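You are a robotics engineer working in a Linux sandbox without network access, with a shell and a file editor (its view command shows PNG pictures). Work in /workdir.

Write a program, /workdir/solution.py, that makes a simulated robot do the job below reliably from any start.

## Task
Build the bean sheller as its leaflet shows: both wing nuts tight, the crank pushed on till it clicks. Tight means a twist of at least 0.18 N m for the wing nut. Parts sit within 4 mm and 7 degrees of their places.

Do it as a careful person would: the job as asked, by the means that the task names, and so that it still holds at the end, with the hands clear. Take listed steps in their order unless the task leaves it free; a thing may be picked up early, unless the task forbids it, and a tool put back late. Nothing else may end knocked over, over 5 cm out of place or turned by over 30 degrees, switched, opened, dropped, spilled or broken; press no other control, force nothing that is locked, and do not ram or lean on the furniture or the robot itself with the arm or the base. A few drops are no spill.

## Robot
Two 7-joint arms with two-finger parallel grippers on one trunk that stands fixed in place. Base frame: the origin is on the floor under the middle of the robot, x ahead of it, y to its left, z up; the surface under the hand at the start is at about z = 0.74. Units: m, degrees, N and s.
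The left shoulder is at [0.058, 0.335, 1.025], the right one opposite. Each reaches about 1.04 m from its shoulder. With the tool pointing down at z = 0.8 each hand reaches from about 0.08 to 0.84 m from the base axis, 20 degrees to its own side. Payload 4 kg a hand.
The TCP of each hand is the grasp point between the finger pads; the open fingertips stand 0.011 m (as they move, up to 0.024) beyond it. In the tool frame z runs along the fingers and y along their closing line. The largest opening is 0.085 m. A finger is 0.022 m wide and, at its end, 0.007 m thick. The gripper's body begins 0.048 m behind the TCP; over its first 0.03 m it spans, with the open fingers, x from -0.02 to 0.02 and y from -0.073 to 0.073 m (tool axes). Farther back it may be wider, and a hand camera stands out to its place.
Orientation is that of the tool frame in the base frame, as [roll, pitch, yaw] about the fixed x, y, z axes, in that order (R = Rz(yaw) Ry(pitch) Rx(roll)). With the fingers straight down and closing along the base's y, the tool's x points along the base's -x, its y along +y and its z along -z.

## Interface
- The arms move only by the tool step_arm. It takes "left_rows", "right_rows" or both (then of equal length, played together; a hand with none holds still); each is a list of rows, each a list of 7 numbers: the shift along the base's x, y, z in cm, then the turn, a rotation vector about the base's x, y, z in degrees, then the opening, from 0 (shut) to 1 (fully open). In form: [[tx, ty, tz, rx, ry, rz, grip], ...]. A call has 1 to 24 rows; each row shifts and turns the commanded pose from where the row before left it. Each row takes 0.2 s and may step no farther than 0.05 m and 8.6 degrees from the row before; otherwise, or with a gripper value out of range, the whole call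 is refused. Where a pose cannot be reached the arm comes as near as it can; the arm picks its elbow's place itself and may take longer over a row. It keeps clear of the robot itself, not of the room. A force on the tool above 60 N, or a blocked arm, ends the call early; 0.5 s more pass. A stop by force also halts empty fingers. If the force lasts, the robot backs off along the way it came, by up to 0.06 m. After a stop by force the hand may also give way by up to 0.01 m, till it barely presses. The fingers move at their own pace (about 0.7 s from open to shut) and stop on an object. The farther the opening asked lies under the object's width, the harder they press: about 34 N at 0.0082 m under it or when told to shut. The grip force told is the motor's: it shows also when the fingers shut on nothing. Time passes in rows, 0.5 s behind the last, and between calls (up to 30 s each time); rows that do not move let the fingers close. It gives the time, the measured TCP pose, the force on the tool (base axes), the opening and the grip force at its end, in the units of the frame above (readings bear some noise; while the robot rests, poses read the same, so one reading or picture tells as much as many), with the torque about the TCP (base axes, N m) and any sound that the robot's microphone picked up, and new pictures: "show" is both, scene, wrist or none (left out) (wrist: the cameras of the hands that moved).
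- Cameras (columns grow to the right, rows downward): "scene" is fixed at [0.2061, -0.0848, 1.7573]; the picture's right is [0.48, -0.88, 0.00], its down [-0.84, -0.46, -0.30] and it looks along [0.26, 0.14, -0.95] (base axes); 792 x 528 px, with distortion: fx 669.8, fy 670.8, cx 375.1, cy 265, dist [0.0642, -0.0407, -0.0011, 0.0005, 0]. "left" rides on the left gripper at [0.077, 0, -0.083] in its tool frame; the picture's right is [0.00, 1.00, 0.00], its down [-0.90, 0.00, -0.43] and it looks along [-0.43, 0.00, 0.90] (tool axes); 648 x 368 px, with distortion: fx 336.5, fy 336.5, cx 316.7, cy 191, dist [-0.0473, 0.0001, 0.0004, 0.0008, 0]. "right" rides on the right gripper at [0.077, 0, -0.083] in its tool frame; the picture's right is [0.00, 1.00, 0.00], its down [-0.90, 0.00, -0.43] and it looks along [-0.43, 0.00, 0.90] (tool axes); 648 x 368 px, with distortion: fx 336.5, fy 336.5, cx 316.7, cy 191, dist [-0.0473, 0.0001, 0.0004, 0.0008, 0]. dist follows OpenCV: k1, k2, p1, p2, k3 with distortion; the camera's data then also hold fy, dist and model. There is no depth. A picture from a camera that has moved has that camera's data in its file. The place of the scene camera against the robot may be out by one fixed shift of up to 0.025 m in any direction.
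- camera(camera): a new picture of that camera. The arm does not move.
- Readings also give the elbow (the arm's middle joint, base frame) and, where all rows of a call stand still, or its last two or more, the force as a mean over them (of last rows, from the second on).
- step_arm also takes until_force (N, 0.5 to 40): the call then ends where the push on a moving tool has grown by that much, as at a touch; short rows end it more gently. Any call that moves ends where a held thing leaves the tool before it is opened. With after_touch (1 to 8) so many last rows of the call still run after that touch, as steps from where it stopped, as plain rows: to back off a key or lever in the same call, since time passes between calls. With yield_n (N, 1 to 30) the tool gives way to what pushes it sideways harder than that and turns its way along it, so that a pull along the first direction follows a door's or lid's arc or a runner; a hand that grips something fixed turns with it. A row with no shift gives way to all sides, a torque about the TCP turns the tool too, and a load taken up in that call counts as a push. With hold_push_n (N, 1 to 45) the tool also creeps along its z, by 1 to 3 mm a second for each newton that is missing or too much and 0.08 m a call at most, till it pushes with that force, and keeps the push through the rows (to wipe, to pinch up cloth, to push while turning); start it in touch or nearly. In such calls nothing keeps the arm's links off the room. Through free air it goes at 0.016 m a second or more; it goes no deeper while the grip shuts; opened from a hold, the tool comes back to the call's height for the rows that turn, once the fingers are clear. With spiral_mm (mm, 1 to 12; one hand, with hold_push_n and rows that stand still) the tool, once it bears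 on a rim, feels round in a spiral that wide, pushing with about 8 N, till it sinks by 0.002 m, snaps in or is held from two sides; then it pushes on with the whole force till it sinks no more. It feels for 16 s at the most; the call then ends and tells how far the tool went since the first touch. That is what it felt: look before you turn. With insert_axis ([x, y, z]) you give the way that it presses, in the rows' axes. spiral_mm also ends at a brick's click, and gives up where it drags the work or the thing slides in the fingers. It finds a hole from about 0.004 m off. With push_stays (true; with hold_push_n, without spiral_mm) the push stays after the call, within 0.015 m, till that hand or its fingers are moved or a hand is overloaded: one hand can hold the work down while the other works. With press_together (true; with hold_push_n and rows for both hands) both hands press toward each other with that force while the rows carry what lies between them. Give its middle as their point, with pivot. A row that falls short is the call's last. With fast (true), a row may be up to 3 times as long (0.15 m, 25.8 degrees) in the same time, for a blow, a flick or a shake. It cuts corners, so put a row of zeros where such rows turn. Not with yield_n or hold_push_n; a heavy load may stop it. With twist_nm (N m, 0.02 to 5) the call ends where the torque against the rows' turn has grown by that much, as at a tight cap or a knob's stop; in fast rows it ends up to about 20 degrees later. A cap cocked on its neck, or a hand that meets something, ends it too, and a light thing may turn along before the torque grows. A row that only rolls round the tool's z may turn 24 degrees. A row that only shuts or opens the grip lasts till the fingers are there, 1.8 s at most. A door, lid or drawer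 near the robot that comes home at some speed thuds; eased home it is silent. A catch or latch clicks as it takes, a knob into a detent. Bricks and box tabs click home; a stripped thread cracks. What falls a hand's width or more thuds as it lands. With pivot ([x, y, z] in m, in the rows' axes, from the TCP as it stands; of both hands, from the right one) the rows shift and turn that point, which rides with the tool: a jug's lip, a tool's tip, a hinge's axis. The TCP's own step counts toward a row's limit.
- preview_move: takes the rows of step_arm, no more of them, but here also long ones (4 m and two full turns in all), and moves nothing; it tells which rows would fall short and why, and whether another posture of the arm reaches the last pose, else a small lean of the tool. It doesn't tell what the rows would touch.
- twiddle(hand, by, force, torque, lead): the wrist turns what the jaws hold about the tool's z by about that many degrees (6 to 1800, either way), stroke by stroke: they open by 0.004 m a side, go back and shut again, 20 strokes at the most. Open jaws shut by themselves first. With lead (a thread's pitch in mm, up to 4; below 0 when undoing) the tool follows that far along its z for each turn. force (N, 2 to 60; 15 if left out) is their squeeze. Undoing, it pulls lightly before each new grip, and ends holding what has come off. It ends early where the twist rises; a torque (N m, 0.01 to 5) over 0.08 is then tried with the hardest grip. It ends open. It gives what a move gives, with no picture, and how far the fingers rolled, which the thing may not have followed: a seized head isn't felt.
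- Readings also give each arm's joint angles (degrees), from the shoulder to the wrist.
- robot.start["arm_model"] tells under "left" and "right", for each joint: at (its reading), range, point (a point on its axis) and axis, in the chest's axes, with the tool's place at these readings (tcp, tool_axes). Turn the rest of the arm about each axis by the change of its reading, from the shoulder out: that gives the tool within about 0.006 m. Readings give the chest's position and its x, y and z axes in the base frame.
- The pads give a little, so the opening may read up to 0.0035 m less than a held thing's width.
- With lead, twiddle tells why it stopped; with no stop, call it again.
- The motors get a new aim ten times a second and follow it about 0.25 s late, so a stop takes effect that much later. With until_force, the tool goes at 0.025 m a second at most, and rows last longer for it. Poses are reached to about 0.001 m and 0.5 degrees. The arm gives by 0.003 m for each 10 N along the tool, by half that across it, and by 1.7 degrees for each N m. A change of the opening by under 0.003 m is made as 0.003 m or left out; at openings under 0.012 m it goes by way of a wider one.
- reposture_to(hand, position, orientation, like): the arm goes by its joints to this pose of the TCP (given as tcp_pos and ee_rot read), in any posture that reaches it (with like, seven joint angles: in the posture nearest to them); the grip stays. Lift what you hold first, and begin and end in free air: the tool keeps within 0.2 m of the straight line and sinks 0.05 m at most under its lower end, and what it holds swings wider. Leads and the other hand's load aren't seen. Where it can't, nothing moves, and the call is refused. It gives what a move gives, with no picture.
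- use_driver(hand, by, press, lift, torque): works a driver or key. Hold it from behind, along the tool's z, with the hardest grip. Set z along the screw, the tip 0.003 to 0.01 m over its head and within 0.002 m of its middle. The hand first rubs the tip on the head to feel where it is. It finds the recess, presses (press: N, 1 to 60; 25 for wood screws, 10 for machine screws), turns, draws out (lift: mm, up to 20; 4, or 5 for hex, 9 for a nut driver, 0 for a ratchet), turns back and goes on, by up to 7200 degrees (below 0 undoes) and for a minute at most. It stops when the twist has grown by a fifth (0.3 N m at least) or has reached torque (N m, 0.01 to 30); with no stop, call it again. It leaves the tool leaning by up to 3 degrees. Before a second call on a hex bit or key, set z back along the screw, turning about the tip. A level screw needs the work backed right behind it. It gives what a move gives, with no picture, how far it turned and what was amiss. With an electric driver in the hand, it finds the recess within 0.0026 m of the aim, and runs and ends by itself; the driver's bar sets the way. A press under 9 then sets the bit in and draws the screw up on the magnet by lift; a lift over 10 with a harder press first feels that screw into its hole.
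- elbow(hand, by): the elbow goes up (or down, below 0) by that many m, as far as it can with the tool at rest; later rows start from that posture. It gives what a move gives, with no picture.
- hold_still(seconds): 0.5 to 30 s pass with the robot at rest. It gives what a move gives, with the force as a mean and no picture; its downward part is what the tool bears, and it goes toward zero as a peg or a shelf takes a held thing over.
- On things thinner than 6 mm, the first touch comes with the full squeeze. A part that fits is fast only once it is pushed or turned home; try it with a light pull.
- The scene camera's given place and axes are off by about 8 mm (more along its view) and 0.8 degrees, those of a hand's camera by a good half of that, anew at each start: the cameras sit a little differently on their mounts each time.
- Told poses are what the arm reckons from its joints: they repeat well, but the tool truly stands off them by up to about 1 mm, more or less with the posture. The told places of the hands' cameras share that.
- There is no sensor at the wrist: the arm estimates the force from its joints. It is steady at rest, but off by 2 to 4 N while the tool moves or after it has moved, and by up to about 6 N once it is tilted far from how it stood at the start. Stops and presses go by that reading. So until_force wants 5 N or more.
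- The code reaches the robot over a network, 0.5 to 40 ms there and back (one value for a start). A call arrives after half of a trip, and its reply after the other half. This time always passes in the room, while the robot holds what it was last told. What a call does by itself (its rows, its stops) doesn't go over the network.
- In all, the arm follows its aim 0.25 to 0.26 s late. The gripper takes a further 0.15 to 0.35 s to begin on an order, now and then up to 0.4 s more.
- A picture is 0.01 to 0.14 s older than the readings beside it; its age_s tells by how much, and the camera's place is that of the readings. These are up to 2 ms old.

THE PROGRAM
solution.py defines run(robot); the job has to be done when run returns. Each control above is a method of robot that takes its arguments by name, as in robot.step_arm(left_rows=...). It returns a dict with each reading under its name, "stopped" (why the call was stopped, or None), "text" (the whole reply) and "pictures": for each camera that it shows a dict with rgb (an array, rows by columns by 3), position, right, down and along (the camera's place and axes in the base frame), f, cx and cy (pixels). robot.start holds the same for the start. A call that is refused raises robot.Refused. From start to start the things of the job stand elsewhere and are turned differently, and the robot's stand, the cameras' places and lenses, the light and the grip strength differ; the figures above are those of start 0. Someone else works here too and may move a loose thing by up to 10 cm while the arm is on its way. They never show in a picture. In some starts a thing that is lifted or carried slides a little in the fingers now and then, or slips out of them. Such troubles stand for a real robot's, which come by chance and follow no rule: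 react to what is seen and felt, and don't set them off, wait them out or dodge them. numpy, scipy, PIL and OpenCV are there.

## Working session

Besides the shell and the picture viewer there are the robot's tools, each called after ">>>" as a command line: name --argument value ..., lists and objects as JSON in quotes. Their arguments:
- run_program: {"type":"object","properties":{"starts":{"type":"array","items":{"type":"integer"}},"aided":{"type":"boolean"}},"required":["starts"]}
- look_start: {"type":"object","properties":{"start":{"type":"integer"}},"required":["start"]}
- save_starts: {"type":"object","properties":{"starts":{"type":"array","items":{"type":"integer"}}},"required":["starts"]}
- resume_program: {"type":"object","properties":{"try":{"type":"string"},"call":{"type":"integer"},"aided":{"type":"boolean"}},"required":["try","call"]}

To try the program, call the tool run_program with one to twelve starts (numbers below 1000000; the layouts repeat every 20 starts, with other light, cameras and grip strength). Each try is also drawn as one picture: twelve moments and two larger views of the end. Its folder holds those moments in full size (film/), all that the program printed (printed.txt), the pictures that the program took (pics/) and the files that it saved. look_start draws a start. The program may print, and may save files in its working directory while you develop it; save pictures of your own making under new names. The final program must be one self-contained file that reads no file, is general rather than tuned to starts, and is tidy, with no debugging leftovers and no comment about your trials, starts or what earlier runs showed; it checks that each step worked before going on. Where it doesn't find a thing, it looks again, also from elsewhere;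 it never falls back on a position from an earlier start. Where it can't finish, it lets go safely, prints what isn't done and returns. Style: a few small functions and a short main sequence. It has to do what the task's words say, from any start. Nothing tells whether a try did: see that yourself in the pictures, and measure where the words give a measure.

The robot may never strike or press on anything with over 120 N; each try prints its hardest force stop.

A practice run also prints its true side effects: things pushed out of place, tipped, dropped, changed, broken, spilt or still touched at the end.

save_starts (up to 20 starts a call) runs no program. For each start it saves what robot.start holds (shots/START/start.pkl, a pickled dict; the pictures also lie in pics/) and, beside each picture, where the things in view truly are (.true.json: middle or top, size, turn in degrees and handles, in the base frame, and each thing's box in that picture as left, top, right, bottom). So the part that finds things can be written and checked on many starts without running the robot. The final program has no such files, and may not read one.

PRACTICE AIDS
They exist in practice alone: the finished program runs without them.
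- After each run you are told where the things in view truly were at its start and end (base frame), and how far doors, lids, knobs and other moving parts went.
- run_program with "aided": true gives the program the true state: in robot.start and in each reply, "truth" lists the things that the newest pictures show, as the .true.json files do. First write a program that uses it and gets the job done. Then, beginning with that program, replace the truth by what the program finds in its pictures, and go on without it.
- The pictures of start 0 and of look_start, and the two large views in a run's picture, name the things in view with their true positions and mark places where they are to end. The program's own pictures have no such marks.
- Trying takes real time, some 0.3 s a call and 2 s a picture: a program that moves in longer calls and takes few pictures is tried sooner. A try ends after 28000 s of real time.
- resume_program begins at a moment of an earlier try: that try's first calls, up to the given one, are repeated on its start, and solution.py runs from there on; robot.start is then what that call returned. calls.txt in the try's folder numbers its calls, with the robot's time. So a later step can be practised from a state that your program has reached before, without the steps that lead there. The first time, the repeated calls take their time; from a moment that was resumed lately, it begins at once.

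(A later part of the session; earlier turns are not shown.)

```bash
cd /workdir/dev; cat src/40_kin.py src/50_arm.py
```

```text
# ---------------------------------------------------------------- arm kinematics

SWINGS = np.arange(-84, 85, 6)


def spin(axis, angles):
    """Rotation matrices about the axis 1 (y) or 2 (z) for an array of angles in radians."""
    i, j = (2, 0) if axis == 1 else (0, 1)
    R = np.zeros(np.shape(angles) + (3, 3))
    R[..., axis, axis], R[..., i, i], R[..., j, j] = 1, np.cos(angles), np.cos(angles)
    R[..., j, i], R[..., i, j] = np.sin(angles), -np.sin(angles)
    return R


class Chain:
    """An arm with a ball shoulder, an elbow and a ball wrist, taken from the robot's own description.

    frame is the pose of the robot's base on the bench, as this arm reckons it.
    """

    def __init__(self, model, chest):
        T, points, axes = pose(np.array(chest) * 1000), [], []
        for angle, point, axis in zip(model["at"], np.array(model["point"]) * 1000, model["axis"]):
            points.append(apply(T, point))
            axes.append(T[:3, :3] @ axis)
            T = T @ pose(point - turn(axis, -angle) @ point, turn(axis, -angle))
        self.points, self.axes = np.array(points), np.round(axes)
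        self.home = T @ pose(np.array(model["tcp"]) * 1000, Rotation.from_matrix(np.array(model["tool_axes"]).T).as_matrix())
        self.limits, self.signs = np.array(model["range"]), self.axes.sum(1)
        self.shoulder = np.r_[points[0][:2], points[1][2]]
        self.upper, self.fore, self.hand = np.diff([points[1][2], points[3][2], points[5][2], self.home[2, 3]])
        self.frame = pose(-np.array(FIRST_GUESS))

    def forward(self, joints):
        """The tool's pose, and a point on each joint's axis with that axis."""
        T, points, axes = self.frame, [], []
        for angle, point, axis in zip(joints, self.points, self.axes):
            points.append(apply(T, point))
            axes.append(T[:3, :3] @ axis)
            R = turn(axis, angle)
            T = T @ pose(point - R @ point, R)
        return T @ self.home, np.array(points), np.array(axes)

    def follow(self, joints, target, steps=4):
        """The joint angles at the target, reached with the least joint motion."""
        for k in range(steps + 2):
            T, points, axes = self.forward(joints)
            J = np.r_[np.cross(axes, T[:3, 3] - points).T / 1000, axes.T]
            twist = offset(T, target) * np.repeat([0.001, 1], 3) / max(1, steps - k)
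            joints = joints + np.degrees(J.T @ np.linalg.solve(J @ J.T + 1e-5 * np.eye(6), twist))
        return joints

    def postures(self, T):
        """Rough joint angles that bring the tool to T, four for each elbow swing, and the elbow's places; None out of reach."""
        T = inv(self.frame) @ T
        span = T[:3, 3] - self.hand * T[:3, 2] - self.shoulder
        length = np.linalg.norm(span)
        along = (length ** 2 + self.upper ** 2 - self.fore ** 2) / (2 * length)
        if abs(along) >= self.upper:
            return None
        side = unit(np.cross(Z, span))
        swing = np.radians(SWINGS)[:, None]
        upper = unit(span) * along + np.sqrt(self.upper ** 2 - along ** 2) * (np.cos(swing) * np.cross(unit(span), side) + np.sin(swing) * side)

        def aim(v):
            return np.arctan2(v[:, 1], v[:, 0]), np.arccos(np.clip(unit(v)[:, 2], -1, 1))

        a1, a2 = aim(upper)
        R = spin(2, a1) @ spin(1, a2)
        a3, a4 = aim(np.einsum("nji,nj->ni", R, span - upper))
        R = (R @ spin(2, a3) @ spin(1, a4)).transpose(0, 2, 1) @ T[:3, :3] @ self.home[:3, :3].T
        a5, a6 = aim(R[:, :, 2])
        q = np.degrees([a1, a2, a3, a4, a5, a6, np.arctan2(R[:, 2, 1], -R[:, 2, 0])]).T
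        q = np.r_[q, q * (1, -1, 1, 1, 1, 1, 1) + (180, 0, 180, 0, 0, 0, 0)]
        q = np.r_[q, q * (1, 1, 1, 1, 1, -1, 1) + (0, 0, 0, 0, 180, 0, 180)]
        return (q * self.signs + 180) % 360 - 180, apply(self.frame, self.shoulder + upper)

    def slack(self, joints):
        """How far the joint nearest to an end of its range is from it."""
        return np.minimum(joints - self.limits[:, 0], self.limits[:, 1] - joints).min(-1)


# ---------------------------------------------------------------- moving an arm

class Snag(Exception):
    """A step did not work."""


def hand_at(T, opening):
    return [(fingers(round(opening)), T), (HAND, T)]


DETOURS = [(-130, y, 290) for y in (0, 250, -250)] + [(0, y, 330) for y in (0, 250, -250)]
LINK_RADII = np.repeat([65, 50], [10, 2])


def links(shoulder, elbows, wrist, tool):
    """Points along the upper arm, the forearm and the wrist, for each elbow place."""
    t = np.linspace(0, 1, 6)[1:, None, None]
    return np.concatenate([shoulder + t * (elbows - shoulder), elbows + t * (wrist - elbows),
                           wrist + t[:2] * (tool - wrist) + 0 * elbows])


class Arm:
    """One arm with its hand and camera. While it has a load, hold is that part's pose in the tool's frame."""

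    def __init__(self, bench, name):
        self.bench, self.robot, self.name = bench, bench.robot, name
        self.side = 1 if name == "left" else -1
        self.chain = Chain(bench.robot.start["arm_model"][name], bench.robot.start["chest position"])
        self.mount, self.opening, self.load, self.hold = CAMERA.copy(), WIDEST, None, None
        self.snags, self.clicked = [], False

    def read(self, what):
        return np.array(self.bench.reading[f"{self.name}_{what}"])

    @property
    def tool(self):
        return self.chain.frame @ pose(self.read("tcp_pos") * 1000, Rotation.from_euler("xyz", self.read("ee_rot"), degrees=True).as_matrix())

    @property
    def joints(self):
        return self.read("joint angles")

    @property
    def width(self):
        return float(self.read("gripper_width")) * 1000

    @property
    def force(self):
        return self.chain.frame[:3, :3] @ self.read("ft_force")

    @property
    def twist(self):
        """The torque against a turn about the tool's axis, in N m."""
        return -self.tool[:3, 2] @ self.chain.frame[:3, :3] @ self.read("wrist_torque")

    @property
    def carried(self):
        return self.tool @ self.hold

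    @property
    def pinching(self):
        return self.width > self.opening + 1.7

    @property
    def other(self):
        return next(arm for arm in self.bench.arms if arm is not self)

    @property
    def home(self):
        return self.chain.frame @ pose((330, self.side * 370, 1080), turn(Z, -self.side * 20) @ DOWN)

    def body(self, T):
        """The hand, with what it holds, at the tool pose T."""
        return hand_at(T, self.width) + ([(self.load.kind.shape, T @ self.hold)] if self.load else [])

    def look(self):
        return View(self.robot.camera(camera=self.name)["pictures"][self.name], self.tool, self.mount, self.width)

    def play(self, twists, **options):
        """Plays a row for each twist; tells why it was stopped, if it was."""
        to_base = self.chain.frame[:3, :3].T
        rows = [np.r_[to_base @ twist[:3] / 10, np.degrees(to_base @ twist[3:]), self.opening / WIDEST].tolist() for twist in twists]
        for first in range(0, len(rows), 24):
            reading = self.bench.reading = self.robot.step_arm(**{f"{self.name}_rows": rows[first:first + 24]}, **options)
            self.clicked |= bool(re.search("heard.*(snap|click)", reading["text"]))
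            if self.load and not self.pinching:
                raise Snag(f"the {self.load.kind.name} has left the fingers")
            if reading["stopped"] and (self.load or "left the tool" not in reading["stopped"]):
                return reading["stopped"]
        return None

    def step(self, target, mm=40, degrees=8, **options):
        """Goes straight to the target by at most so much a row; tells why it was stopped, if it was."""
        distance, angle = apart(self.tool, target)
        count = int(np.ceil(max(distance / mm, angle / degrees, 1)))
        return self.play([offset(self.tool, target) / count] * count + [np.zeros(6)], **options)

    def shove(self, by):
        """Shifts the tool's aim, however far the arm has given under a load."""
        self.play([np.r_[by, 0, 0, 0], np.zeros(6)])

    def roll(self, degrees, rate, sink=0, **options):
        """Turns the tool about its own axis by at most rate degrees a row; tells why it was stopped, if it was."""
        count, axis = int(np.ceil(abs(degrees) / rate)), self.tool[:3, 2]
        return self.play([np.r_[axis * sink, axis * np.radians(degrees)] / count] * count + [np.zeros(6)], **options)

    def carry(self, goal, mm, **options):
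        return self.step(goal @ inv(self.hold), mm, **options)

    def move(self, target, mm=30, **options):
        for _ in range(3):
            if stopped := self.step(target, mm, **options):
                raise Snag(stopped)
            if apart(self.tool, target)[0] < 4:
                return
        raise Snag(f"the {self.name} hand fell short")

    def relax(self):
        """Gives way to whatever presses on the tool."""
        last = np.inf
        while 7 < (push := np.linalg.norm(self.force)) < last - 1:
            self.shove(self.force * min(0.25, 5 / push))
            last = push

    def settle(self, target):
        """Takes up what the joints' play has left of the way to the target."""
        for _ in range(4):
            if np.any(np.array(apart(self.tool, target)) > (0.2, 0.15)):
                self.move(target)

    def grip(self, opening):
        self.opening = float(np.clip(opening, 0, WIDEST))
        self.play([np.zeros(6)])

    def reposture(self, joints, splits=3):
        T = inv(self.chain.frame) @ self.chain.forward(joints)[0]
        try:
            self.bench.reading = self.robot.reposture_to(hand=self.name, position=(T[:3, 3] / 1000).tolist(), like=joints.tolist(),
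                                                         orientation=Rotation.from_matrix(T[:3, :3]).as_euler("xyz", degrees=True).tolist())
        except self.robot.Refused as refusal:
            if not splits:
                raise Snag(str(refusal)) from None
            self.reposture((self.joints + joints) / 2, splits - 1)
            return self.reposture(joints, splits - 1)
        if self.bench.reading["stopped"]:
            raise Snag(self.bench.reading["stopped"])

    def link_room(self, elbows, T):
        """The gap between the arm's links and large things or the other arm at its home, for each elbow place."""
        points = links(apply(self.chain.frame, self.chain.shoulder), elbows, backed(T, self.chain.hand)[:3, 3], T[:3, 3])
        home = self.other.home
        gaps = [np.linalg.norm(points[:, :, None] - home[:3, 3] - np.outer(range(0, 401, 80), Z), axis=3).min(2) - 70]
        gaps += [shape.distance(apply(inv(place), points.reshape(-1, 3))).reshape(points.shape[:2]) for shape, place in self.bench.tall()]
        return np.min(gaps - LINK_RADII[:, None], axis=(0, 1))

    def reach(self, poses):
        """The cost of the best posture that serves for all these poses, and its joint angles at the first of them."""
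        across = -self.side * apply(inv(self.chain.frame), poses[0][:3, 3])[1]
        cost, first = np.tile((SWINGS / 50) ** 2, 4) + max(0, across - 80) / 50, None
        for T in poses:
            if (fan := self.chain.postures(T)) is None:
                return np.inf, None
            q, room = fan[0], np.tile(self.link_room(fan[1], T), 4)
            first = q if first is None else first
            margins = np.c_[(self.chain.slack(q) - 5) / 20, (q[:, 3] - 16) / 25, (np.abs(q[:, 5]) - 8) / 20, room / 40]
            cost = cost + (4 * np.maximum(0, 1 - margins) ** 2).sum(1) / len(poses)
            cost[(margins.min(1) < 0) | (np.abs(q - first).max(1) > 120)] = np.inf
        cost = cost + np.abs(first - self.joints) @ (1, 1, 1, 1, 2, 2, 0.5) / 400
        return cost.min(), first[np.argmin(cost)] if np.isfinite(cost.min()) else None

    def wariness(self, T):
        """The cost of trying again a tool pose at which this arm has met a snag."""
        return 4 * sum(np.all(np.array(apart(T, snag)) < (25, 25)) for snag in self.snags)

    def clear_swing(self, start, end, solids, gap=13):
        """Whether the hand and the links stay clear while the joints turn evenly from start to end."""
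        for joints in np.linspace(start, end, 3 + int(np.abs(end - start).max() / 3))[1:-1]:
            T, points, _ = self.chain.forward(joints)
            if clearance(self.body(T), solids, gap) < gap or self.link_room(points[3:4], T)[0] < -10:
                return False
        return True

    def raised(self, start, joints, solids, way):
        """Poses that way from the start and well clear of the solids, with their distances and joint angles; drawn in where out of reach."""
        for height in (0, 25, 50, 80, 115, 155, 200, 250):
            T = shifted(start, way * height)
            span = backed(T, self.chain.hand)[:3, 3] - apply(self.chain.frame, self.chain.shoulder)
            excess = np.linalg.norm(span[:2]) - np.sqrt((0.987 * (self.chain.upper + self.chain.fore)) ** 2 - span[2] ** 2)
            T = shifted(T, -unit(span * (1, 1, 0)) * np.clip(excess, 0, height))
            joints, gap = self.chain.follow(joints, T), clearance(self.body(T), solids, 14)
            if self.chain.slack(joints) < 2 or apart(self.chain.forward(joints)[0], T)[0] > 1 or (height and gap < -1.5):
                return
            if gap >= 14:
                yield height, T, joints

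    def exits(self, T, joints, solids):
        """The raised poses straight above T and, at more cost, those back along leaning fingers."""
        back = self.raised(T, joints, solids, -T[:3, 2]) if T[2, 2] > -0.95 else ()
        return [*self.raised(T, joints, solids, Z), *((height + 100, *rest) for height, *rest in back if height)]

    def route(self, target, joints, beside=()):
        """The lowest clear way to the target: a pose to rise to, then joint angles to swing through; above all loose parts if it can be."""
        solids = [*self.bench.solids(), *beside]
        ways = sorted(itertools.product(self.exits(self.tool, self.joints, solids), self.exits(target, joints, solids)),
                      key=lambda way: way[0][0] + way[1][0] + max(way[0][0], way[1][0]))
        for obstacles, ((_, up, first), (*_, last)) in itertools.product((self.bench.halos() + solids, solids), ways):
            if self.clear_swing(first, last, obstacles):
                return up, [last]
        for ((_, up, first), (*_, last)), point in itertools.product(ways[::-5], DETOURS):
            via = self.chain.follow((first + last) / 2, pose(point, self.chain.forward((first + last) / 2)[0][:3, :3]))
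            if self.chain.slack(via) > 2 and self.clear_swing(first, via, solids) and self.clear_swing(via, last, solids):
                return up, [via, last]
        return None

    def travel(self, target, joints=None, alone=True):
        """Goes to the target by a clear way; the other arm makes room first, if this one is to work alone."""
        joints = self.reach([target])[1] if joints is None else joints
        if joints is None or not (way := self.route(target, joints, () if alone else self.other.body(self.other.tool))):
            raise Snag(f"no clear way for the {self.name} hand")
        if alone:
            self.other.park()
        if apart(self.tool, way[0])[0] > 1:
            self.move(way[0])
        for joints in way[1]:
            self.reposture(joints)
        if apart(self.tool, target)[0] > 3:
            self.move(target)

    def look_at(self, point, distance, yaw=0, lean=0):
        """A view of the point from about that distance and side, or as near to that as the arm can get."""
        changes = itertools.product((0, 40, -40, 90), (0, 20, -20, 45, -45), (0, -12, 12, -25))
        for further, swung, leant in sorted(changes, key=lambda c: abs(c[0]) / 2 + abs(c[1]) + 1.5 * abs(c[2])):
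            R = turn(Z, yaw + swung) @ turn(Y, lean + leant) @ DOWN
            T = pose(point - R @ (CAMERA[:3, 3] + (distance + further) * unit(np.array([-0.33, 0, 0.94]))), R)
            cost, joints = self.reach([T])
            if cost < 7 and clearance(self.body(T), self.bench.solids(), 15) >= 15 and self.route(T, joints):
                self.travel(T, joints)
                return self.look()
        raise Snag(f"the {self.name} hand cannot get a view")

    def park(self):
        if apart(self.tool, self.home)[0] > 8:
            self.travel(self.home, alone=False)
```

```bash
cd /workdir/dev; cat src/60_bench.py src/70_plan.py
```

```text
# ---------------------------------------------------------------- keeping track of the bench

BASE_VIEWS = [((10, 10, 40), 290, -20, 20), ((10, 10, 40), 290, -75, -12), ((10, 10, 40), 290, 35, -12)]
SIDE_VIEWS = [((-110, 290, 0), 330, 0, 15), ((110, 300, 0), 330, 0, 5), ((-150, 60, 0), 330, -30, 10),
              ((0, 300, 0), 330, 50, -5), ((110, 280, 0), 300, -40, -5)]


class Part:
    """A part and its pose; whether it has been seen from close by, or moved out of the way; the seat that it is in, if any."""

    def __init__(self, kind, T):
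        self.kind, self.T, self.studied, self.moved, self.seat = kind, T, False, False, None

    @property
    def centre(self):
        return apply(self.T, self.kind.shape.centre)


def levelled(kind, T):
    """T, with a round part rolled about its axis till its X axis is level, or square to the mat if it stands upright."""
    if kind.round_about is None:
        return T
    axis = T[:3, :3] @ kind.round_about
    level = unit(np.cross(axis, Z if abs(axis[2]) < 0.97 else Y))
    return pose(T[:3, 3], np.c_[level, np.cross(level, axis), axis] @ [X, np.cross(X, kind.round_about), kind.round_about])


class Bench:
    """What is known of the things on the table."""

    def __init__(self, robot):
        self.robot, self.reading = robot, robot.start
        self.arms = [Arm(self, "left"), Arm(self, "right")]
        self.leaflet, self.parts = pose((135, 20, TABLE)), []

    def loose(self, kind=None):
        held = [arm.load for arm in self.arms]
        return [part for part in self.parts if not part.seat and part not in held and kind in (None, part.kind)]

    def missing(self):
        return list((Counter(KIT) - Counter(part.kind for part in self.parts)).elements())

    def large(self):
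        return [(ROOM, pose()), (BOARD, pose()), (EASEL, self.leaflet)]

    def tall(self):
        """What the arms' links have to keep off."""
        return [*self.large(), (SHELLER, pose()), *((part.kind.shape, part.T) for part in self.loose() if part.centre[2] > 0 and not part.kind.perch)]

    def things(self, but=None):
        skip = [but, *(arm.load for arm in self.arms)]
        return [(part.kind.shape, part.T) for part in self.parts if part not in skip]

    def fixtures(self, but=None):
        """The base and the parts in their seats."""
        return [(BASE, pose()), *((part.kind.shape, part.T) for part in self.parts if part.seat and part is not but)]

    def solids(self, but=None):
        return [(BASE, pose()), *self.things(but), *self.large(), (STANDS, pose())]

    def halos(self):
        """The room that loose parts may take up if someone has moved them."""
        tops = [(part.centre[:2], apply(part.T, part.kind.shape.corners)[:, 2].max()) for part in self.loose()]
        return [(HALO, pose((*at, top))) for at, top in tops] + [(UNSEEN, pose())] * bool(self.missing())

    def views(self, arm, spots):
        """The views of these spots on the arm's side that it can get."""
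        views = []
        for (x, y, z), distance, yaw, lean in spots:
            with suppress(Snag):
                views.append(arm.look_at(np.array([x, y * arm.side, z]), distance, yaw * arm.side, lean))
        return views

    def find_base(self):
        """Moves both arms' idea of the bench roughly onto the largest green patch."""
        for spot in ((0, 0, 0), (-60, 120, 0), (-60, -120, 0)):
            view = self.arms[0].look_at(np.array(spot), 400, 0, 10)
            r, g, b = cv2.split(view.rgb.astype(float))
            green = cv2.morphologyEx(np.uint8((g > 1.25 * r) & (g > b)), cv2.MORPH_OPEN, np.ones((3, 3)))
            count, labels, stats, _ = cv2.connectedComponentsWithStats(green)
            if count > 1:
                points = view.on_level(np.argwhere(labels == 1 + stats[1:, 4].argmax())[:, ::-1], 0)
                low, high = np.percentile(points, (1, 99), axis=0)
                if np.all(high[:2] - low[:2] > 130):
                    for arm in self.arms:
                        arm.chain.frame = shifted(arm.chain.frame, (BASE.centre - (low + high) / 2) * (1, 1, 0))
                    return
        raise Snag("the sheller's base is not in sight")

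    def align(self, arm):
        """Ties the arm and its camera exactly to the base; gives the views that it took."""
        for spots in (BASE_VIEWS, [(point, distance - 40, yaw + 15, lean) for point, distance, yaw, lean in BASE_VIEWS]):
            arm.mount[:] = CAMERA
            if len(views := self.views(arm, spots)) > 1:
                T, share = calibrate(pose(), views)
                note("align", arm.name, T[:3, 3], share)  # dev
                if share > 0.3:
                    arm.chain.frame = inv(T) @ arm.chain.frame
                    for view in views:
                        view.tool = inv(T) @ view.tool
                    return views
        raise Snag(f"the {arm.name} camera cannot make out the base")

    def survey(self):
        """Finds the base, the leaflet and the parts."""
        for arm in self.arms:
            arm.grip(WIDEST)
        self.find_base()
        views = [view for arm in self.arms for view in self.align(arm) + self.views(arm, SIDE_VIEWS)]
        leaflet, share = find_leaflet(views)
        note("leaflet", leaflet[:3, 3], share)  # dev
        self.leaflet = leaflet if share > 0.3 else self.leaflet
        self.search(views)

    def search(self, views):
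        """Looks for the missing parts in the views: on bare wood first, then also on the base and the leaflet's foot."""
        for masked in ([(SHEET, self.leaflet), (BASE, pose())], [(PRINT, self.leaflet)]):
            for kind in self.missing():
                _, T, seen = Search(kind, views, masked + self.things()).find()
                if seen > SEEN:
                    self.parts.append(Part(kind, levelled(kind, T)))
                    note("found", kind.name, show(self.parts[-1].T), seen)  # dev

    def check(self, part, T, views):
        """The part's pose near T as the views show it, and how well they agree with it."""
        search = Search(part.kind, views, self.things(part))
        if not (chosen := search.best_views(apply(T, part.kind.patch.centre))):
            return T, 0
        return search.settle(T, chosen, FLAT)[1:]

    def study(self, part):
        """Makes sure, from close by, how the part lies; tells whether it is still there."""
        (x, y, z), size = part.centre, part.kind.shape.radius
        spots = [((x, abs(y), z), 150 + 1.5 * size, yaw, -10) for yaw in (-50, 40)]
        if views := self.views(self.arms[int(y < 0)], spots):
            search, centre = Search(part.kind, views, self.things(part)), apply(part.T, part.kind.patch.centre)
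            known, rival = search.settle(part.T, range(len(views)), FLAT), search.place(centre, 8)
            _, T, seen = rival if rival[0] > 1.04 * known[0] else known
            note("studied", part.kind.name, known[0], known[2], rival[0], rival[2], show(T @ inv(part.T))[3:], wrong(part, T))  # dev
            if seen < SEEN:
                return False
            part.T = levelled(part.kind, T)
        part.studied = True
        return True

    def candidates(self, kind):
        """The loose parts of this kind, seen from close by; only one that has come to lie on the base, if there is such."""
        for _ in range(4):
            gone = [part for part in self.loose(kind) if not part.studied and not self.study(part)]
            if not gone and (parts := self.loose(kind)):
                return [part for part in parts if BASE.distance(np.r_[part.centre[:2], -1][None])[0] < 0] or parts
            self.parts = [part for part in self.parts if part not in gone]
            self.look_around(gone[0].centre if gone else np.zeros(3))
        raise Snag(f"the {kind.name} cannot be found")

    def review(self, views):
        """Forgets the loose parts that the views no longer show in their places, and looks for all that are missing."""
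        for part in self.loose():
            showing = [view for view in views if view.shows(part.kind.shape, part.T, self.things(part))]
            if showing and self.check(part, part.T, showing)[1] < SEEN:
                note("gone", part.kind.name)  # dev
                self.parts.remove(part)
        self.search(views)

    def look_around(self, point):
        """Brings the loose parts up to date near the point, and everywhere if some are still missing then."""
        near = self.arms[int(point[1] < 0)]
        x, y = np.clip(point[0], -170, 150), abs(point[1])
        rounds = [[(near, [((x, y, 0), 300, yaw, lean) for yaw, lean in ((0, 10), (-50, -5), (50, -5))])],
                  [(arm, BASE_VIEWS + SIDE_VIEWS) for arm in (near, near.other)]]
        for looks in rounds:
            for arm in self.arms:
                arm.grip(WIDEST)
            self.review([view for arm, spots in looks for view in self.views(arm, spots)])
            if not self.missing():
                return


# ---------------------------------------------------------------- planning how to move a part

BITES = {(0, 14): 0, (0, 9): 0.7, (0, 5.5): 2, (0, 3): 4, (4.5, 4): 3.5, (-4.5, 4): 3.5, (5.5, 9): 3, (-5.5, 9): 3}
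ROUGH_BITES = {6: 3, 9: 1.5, 13: 0.5, 20: 0}
SPARES = {16: 0, 9: 1.5, 5: 3.5}
HOVER = 70
LIFT = np.outer((0, 15, 40), Z)
Move = namedtuple("Move", "cost arm part start end seat")


class Seat:
    """A part's place in the sheller.

    way: where the part has to pass, measured from its place; it begins to engage at the last of these.
    mate: the earlier seat whose part guides it in.   turns: the ways round that it may go in.
    nudges: the sideways shifts that it is eased through on its way home, so that it catches on nothing.
    push: the force that it may take to get it in, in N.   slack: how far short it may stop, for it is pressed home later.
    """

    def __init__(self, kind, point, way, mate=None, turns=None, nudges=(), push=6, slack=2.3):
        self.kind, self.T, self.mate, self.part = kind, pose(point), mate, None
        self.way, self.turns, self.nudges = np.array(way, float).reshape(-1, 3), turns or kind.alike, nudges
        self.out, self.push, self.slack = unit(self.way[-1]), push, slack

    def height(self, T):
        """How far a part at T stands out of the seat."""
        return apply(T - self.T, self.kind.shape.centre) @ self.out

    def in_line(self, T):
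        return np.linalg.norm(np.cross(T[:3, 3] - self.T[:3, 3], self.out)) < 9


@cache
def grasps(kind):
    """The cost, the width and the tool's pose in the part's frame, for each way to hold the part."""
    found = {}
    for (point, axis, width, cost), sign, angle, (aside, bite) in itertools.product(kind.grips, BOTH, range(0, 360, 15), BITES):
        y, z = sign * axis, turn(axis, angle) @ np.roll(axis, 1)
        grasp = pose(point, np.c_[np.cross(y, z), y, z]) @ pose((aside, 0, bite - tip_reach(width)))
        found.setdefault(min(tuple(np.round(flip @ grasp, 2).flat) for flip in kind.flips), (cost + BITES[aside, bite], width, grasp))
    return list(found.values())


@cache
def crank_grasps():
    """Like grasps, for the crank: across its arm, between the hub and the handle, so that it can be pushed on."""
    choices = ((0, -25, 0, 3), (0, -25, 15, 3), (1, -23, 22, 1), (1, -19, 40, 1), (2, -20, 35, 0))
    return [(cost, 6, pose((x, -18.7, 0), turn(X, side) @ turn(Y, -lean) @ turn(Z, way) @ DOWN) @ pose(Z * (bite - tip_reach(6))))
            for (cost, x, lean, bite), side, way in itertools.product(choices, (0, 180), (0, 180))]


def lying_nut_grasps(T):
    """Like grasps, for a nut on its side at T: level grips on the wing tips, with the pads just clear of the table."""
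    width, lowest = NUT.grips[0][2], apply(T, NUT.shape.corners)[:, 2].min()
    floor, y = min((TABLE, MAT, 0), key=lambda level: abs(level - lowest)), unit(np.cross(Z, T[:3, 2]))
    for sign, lean in itertools.product(BOTH, range(0, 46, 15)):
        z = turn(y, lean) @ -Z
        R = np.c_[np.cross(sign * y, z), sign * y, z]
        edge = np.array(sorted(pads(round(width)).pieces[0].corners[:6] * (1, 0, 1) @ R.T, key=lambda corner: corner[2])[:2])
        yield 0, width, inv(T) @ pose(np.r_[apply(T, Z * 16)[:2] - edge[:, :2].mean(0), floor + 1.8 - edge[0, 2]], R)


def rough_grasps(kind, T):
    """Like grasps, for a part in an awkward place at T: every stretch of it that the pads can squeeze from above."""
    for yaw, lean in itertools.product(range(0, 180, 15), (0, 20, -20, 40, -40, 55, -55)):
        R = turn(Z, yaw) @ turn(Y, lean) @ DOWN
        points, centre = apply(T, kind.shape.probes) @ R, apply(T, kind.shape.centre) @ R
        for x, (bite, cost) in itertools.product(np.arange(points[:, 0].min(), points[:, 0].max(), 5), ROUGH_BITES.items()):
            tip = points[np.abs(points[:, 0] - x) < 10, 2].min() + bite
            outside = np.maximum(np.abs(points[:, 0] - x) - 10, points[:, 2] - tip + 1)
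            held = points[outside < 0]
            low, high, width = held[:, 1].min(), held[:, 1].max(), np.ptp(held[:, 1])
            faces = held[held[:, 1] < low + 0.8, ::2], held[held[:, 1] > high - 0.8, ::2]
            askew = np.linalg.norm(np.maximum(0, np.maximum(*(a.min(0) - b.max(0) for a, b in (faces, faces[::-1]))))) / (width + 3)
            taper = np.ptp(points[outside < 3, 1]) - width
            if 3 < width < 72 and askew < 0.4 and taper < 3:
                tool = pose(R @ (x, (low + high) / 2, tip - tip_reach(width)), R)
                yield from ((cost + 10 * askew + 1.5 * taper + abs(x - centre[0]) / 20, width, inv(T) @ tool @ A) for A in HALF_TURN)


def lying_nut(kind, T):
    return kind is NUT and T[2, 2] < 0.7


def holds(kind, T):
    """The ways to hold the part as it lies at T."""
    if lying_nut(kind, T):
        return [*lying_nut_grasps(T), *((cost + 3, width, grasp) for cost, width, grasp in grasps(NUT) if abs(T[2, 0]) > 0.15 or width < 30)]
    return crank_grasps() if kind is CRANK else grasps(kind)


def lean_cost(T, weight):
    lean, roll = np.degrees(np.arccos(np.clip(-T[2, 2], -1, 1))), np.degrees(np.arcsin(min(1, abs(T[2, 1]))))
    return weight * ((lean / 15) ** 1.5 + roll / 10 + 2 * max(0, -T[2, 0])) if lean < 66 else np.inf


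class Site:
    """A pose at which the hand might take up or put down a part, with a first cost; way holds the shifts that it passes."""

    def __init__(self, cost, kind, part, grasp, width, solids, way):
        self.cost, self.kind, self.part, self.tool, self.width, self.solids, self.way = cost, kind, part, part @ grasp, width, solids, way
        self.reach = cache(lambda arm: arm.reach([backed(self.tool, HOVER), self.tool, shifted(self.tool, way[-1])]))

    @cached_property
    def room(self):
        """The cost of the hand's nearness to other things as it comes, shuts or opens and leaves; and the opening for that."""
        shut, options = 4, [(np.inf, self.width)]
        for by in self.way:
            shut = clearance(hand_at(shifted(self.tool, by), self.width), self.solids, shut) if shut > 0.9 else 0
        for spare, cost in SPARES.items() if shut > 0.9 else ():
            gap, opening = shut, min(self.width + spare, WIDEST)
            for by in (0, 12, 30, HOVER):
                gap = clearance(hand_at(backed(self.tool, by), opening), [(self.kind.shape, self.part), *self.solids], gap)
            options.append((cost + 4 - gap if gap > 0.9 else np.inf, opening))
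            if gap == shut:
                break
        return min(options)

    @property
    def opening(self):
        return self.room[1]


def best_site(arm, sites, bound):
    """The whole cost of the best of the sites for this arm, and that site; None unless it costs less than the bound."""
    best = None
    for site in sites:
        if site.cost < bound and (cost := site.cost + site.room[0] + arm.wariness(site.tool)) < bound:
            if (cost := cost + site.reach(arm)[0]) < bound:
                best, bound = (cost, site), cost - 0.3
    return best


def sites(kind, options, grasp, width, solids, way, weight):
    """The sites for those of the options (cost, part's pose) at which the hand does not lean too far, the cheapest first."""
    costed = [(cost + lean_cost(P @ grasp, weight), P) for cost, P in options]
    return sorted((Site(cost, kind, P, grasp, width, solids, way) for cost, P in costed if np.isfinite(cost)), key=lambda site: site.cost)


class Errand:
    """The task of bringing a part to one of the goals (cost, pose): at the seat if there is one, else on the mat."""

    def __init__(self, bench, part, goals, seat=None):
        self.bench, self.part, self.goals, self.seat = bench, part, goals, seat
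        self.solids, self.known, self.bound = bench.solids(part), {}, 22 if seat else 31

    def ends(self, grasp, width):
        kind, seat, key = self.part.kind, self.seat, grasp.round(2).tobytes()
            way, weight = (LIFT, 0.5) if seat is None else (np.r_[LIFT[:2], seat.way[::-1]], 3 if kind is NUT else 1)
            self.known[key] = sites(kind, self.goals, grasp, width, self.solids, way, weight)

    def best_move(self, T, bound):
        """The best way to do it if the part lies at T, or None if there is none that costs less than the bound."""
        kind, best, candidates = self.part.kind, None, []
        lying = [(0, T @ A) for A in kind.alike]
        for cost, width, grasp in [] if self.seat and lying_nut(kind, T) else holds(kind, T):
            if (starts := sites(kind, lying, grasp, width, self.solids, LIFT, 0.5)) and (ends := self.ends(grasp, width)):
                candidates.append((cost, starts, ends))
        arms = self.bench.arms[1:] if self.seat and kind is CRANK else self.bench.arms
        for (cost, starts, ends), arm in itertools.product(sorted(candidates, key=lambda c: c[0] + c[1][0].cost + c[2][0].cost), arms):
            fewer, more = (ends, starts) if self.seat else (starts, ends)
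            first = best_site(arm, fewer, bound - cost - more[0].cost)
            if second := first and best_site(arm, more, bound - cost - first[0]):
                start, end = (second[1], first[1]) if self.seat else (first[1], second[1])
                best = Move(cost + first[0] + second[0], arm, self.part, start, end, self.seat)
                bound = best.cost - 0.3
        return best

    def prelude(self, ups):
        """The errand of setting the part down, with one of these directions up, so that this one becomes easy."""
        goals = [(cost + move.cost, T) for cost, T in spot_goals(self.bench, self.part, ups) if (move := self.best_move(T, self.bound - 3))]
        least = min((cost for cost, _ in goals), default=0)
        return Errand(self.bench, self.part, [(cost - least, T @ A) for cost, T in goals for A in self.part.kind.alike])


def cheapest(errands):
    best = None
    for errand in errands:
        best = errand.best_move(errand.part.T, best.cost if best else errand.bound) or best
    return best


def seat_goals(seat):
    """The poses at which a part may be let go into the seat, with their costs."""
    return [(0.15 * height, shifted(seat.T @ A, Z * height)) for height in range(seat.kind.fall, -1, -3) for A in seat.turns]


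def spot_goals(bench, part, ups):
    """Poses on free spots of the mat, with one of these directions of the part up."""
    kind, others = part.kind, [(BASE, pose()), (STANDS, pose()), *bench.things(part)]
    spots = grid(np.arange(-160, 81, 30), np.arange(-330, 331, 30), [MAT + 4])
    gaps = np.min([shape.distance(apply(inv(T), spots * (1, 1, 0) + Z * z)) for shape, T in others for z in (MAT + 4, 15, 50)], axis=0)
    room = gaps - np.linalg.norm(kind.shape.half[:2])
    costs, goals = np.where(room > 12, np.maximum(0, 55 - room) / 12 + np.abs(spots[:, 1]) / 150, np.inf), []
    turns = [turn(Z, yaw) @ upright(up) for up in ups for yaw in np.arange(0, kind.period(up), 45)]
    for _ in range(4):
        if np.isfinite(cost := costs.min()):
            spot = spots[costs.argmin()]
            goals += [(cost, resting(kind, R, spot, MAT)) for R in turns]
            costs[np.linalg.norm(spots - spot, axis=1) < 80] = np.inf
    return goals


def clearing_move(bench, parts):
    """A move, with no end chosen yet, that takes one of the parts or a neighbour out of a tight corner; or None."""
    def remoteness(other):
        return min(np.linalg.norm((other.centre - part.centre)[:2]) for part in parts) - other.centre[2] + 130 * bool(other.kind.perch)

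    for part in sorted((part for part in bench.loose() if not part.moved and remoteness(part) < 150), key=remoteness):
        solids = bench.solids(part)
        starts = sorted((site for cost, width, grasp in rough_grasps(part.kind, part.T)
                         for site in sites(part.kind, [(cost, part.T)], grasp, width, solids, LIFT, 0.5)), key=lambda site: site.cost)
        if best := best_site(arm := bench.arms[int(part.centre[1] < 0)], starts, 25):
            return Move(best[0], arm, part, best[1], None, None)
    return None


def next_move(bench, seat, parts):
    """The move that takes one of the parts to the seat, or else the first of several moves that do."""
    errands = [Errand(bench, part, seat_goals(seat), seat) for part in parts]
    for ups in ([Z], [up for up in seat.kind.rests if np.abs(up).max() > 0.99 or seat.kind is CHUTE], []):
        if move := cheapest(errands):
            return move
        errands = [errand.prelude(ups) for errand in errands]
    if move := clearing_move(bench, parts):
        return move
    raise Snag(f"there is no way to take the {seat.kind.name}")


def seats():
    """The seats in the leaflet's order."""
    frames = [Seat(FRAME, (0, y, 0), Z * STUD_TOP) for y in (62, -62)]
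    brass, white, black = ([Seat(kind, frame.T[:3, 3] + Z * z, Z * (118 - z), frame, nudges=np.outer((2.2, 1), unit(frame.T[:3, 3])))
                            for frame in frames] for kind, z in ((BRASS, 40), (WHITE, 56), (BLACK, 87)))
    lower, upper = (Seat(kind, Z * z, [Z * (125 - z), Z * 7], nudges=np.outer((2.5, -2.5, 0), Y))
                    for kind, z in ((BLACK_ROLLER, 56), (WHITE_ROLLER, 87)))
    across = [pose(R=turn(Z, 90 * s)) @ flip for s in BOTH for flip in BUFFER.flips]
    return [*frames, *brass, lower, *white, upper, *black,
            *(Seat(BUFFER, below.T[:3, 3] + Z * 13, [Z * 20, Z * 11], below, across, push=13) for below in black),
            Seat(PAN, (66, 0, 0), Z * 6, nudges=1.8 * np.array([X + Y, Y - X, -X - Y, X - Y, 0 * X])), Seat(CHUTE, (-51.9, 0, 0), Z * 17.5),
            Seat(PLATE, Z * 118, Z * 21.5, slack=5), *(Seat(NUT, (*at, THREAD_TOP), Z * 7, turns=[pose(R=turn(Z, a)) for a in range(0, 360, 45)]) for at in STUDS),
            Seat(GUARD, (0, 104, 0), [(0, 40, 19), Z * 19, Z * 11.5]),
            Seat(CRANK, (0, -82, 87), -Y * 18, upper, [pose(R=turn(Y, a)) for a in range(0, 360, 5)], slack=8)]
```

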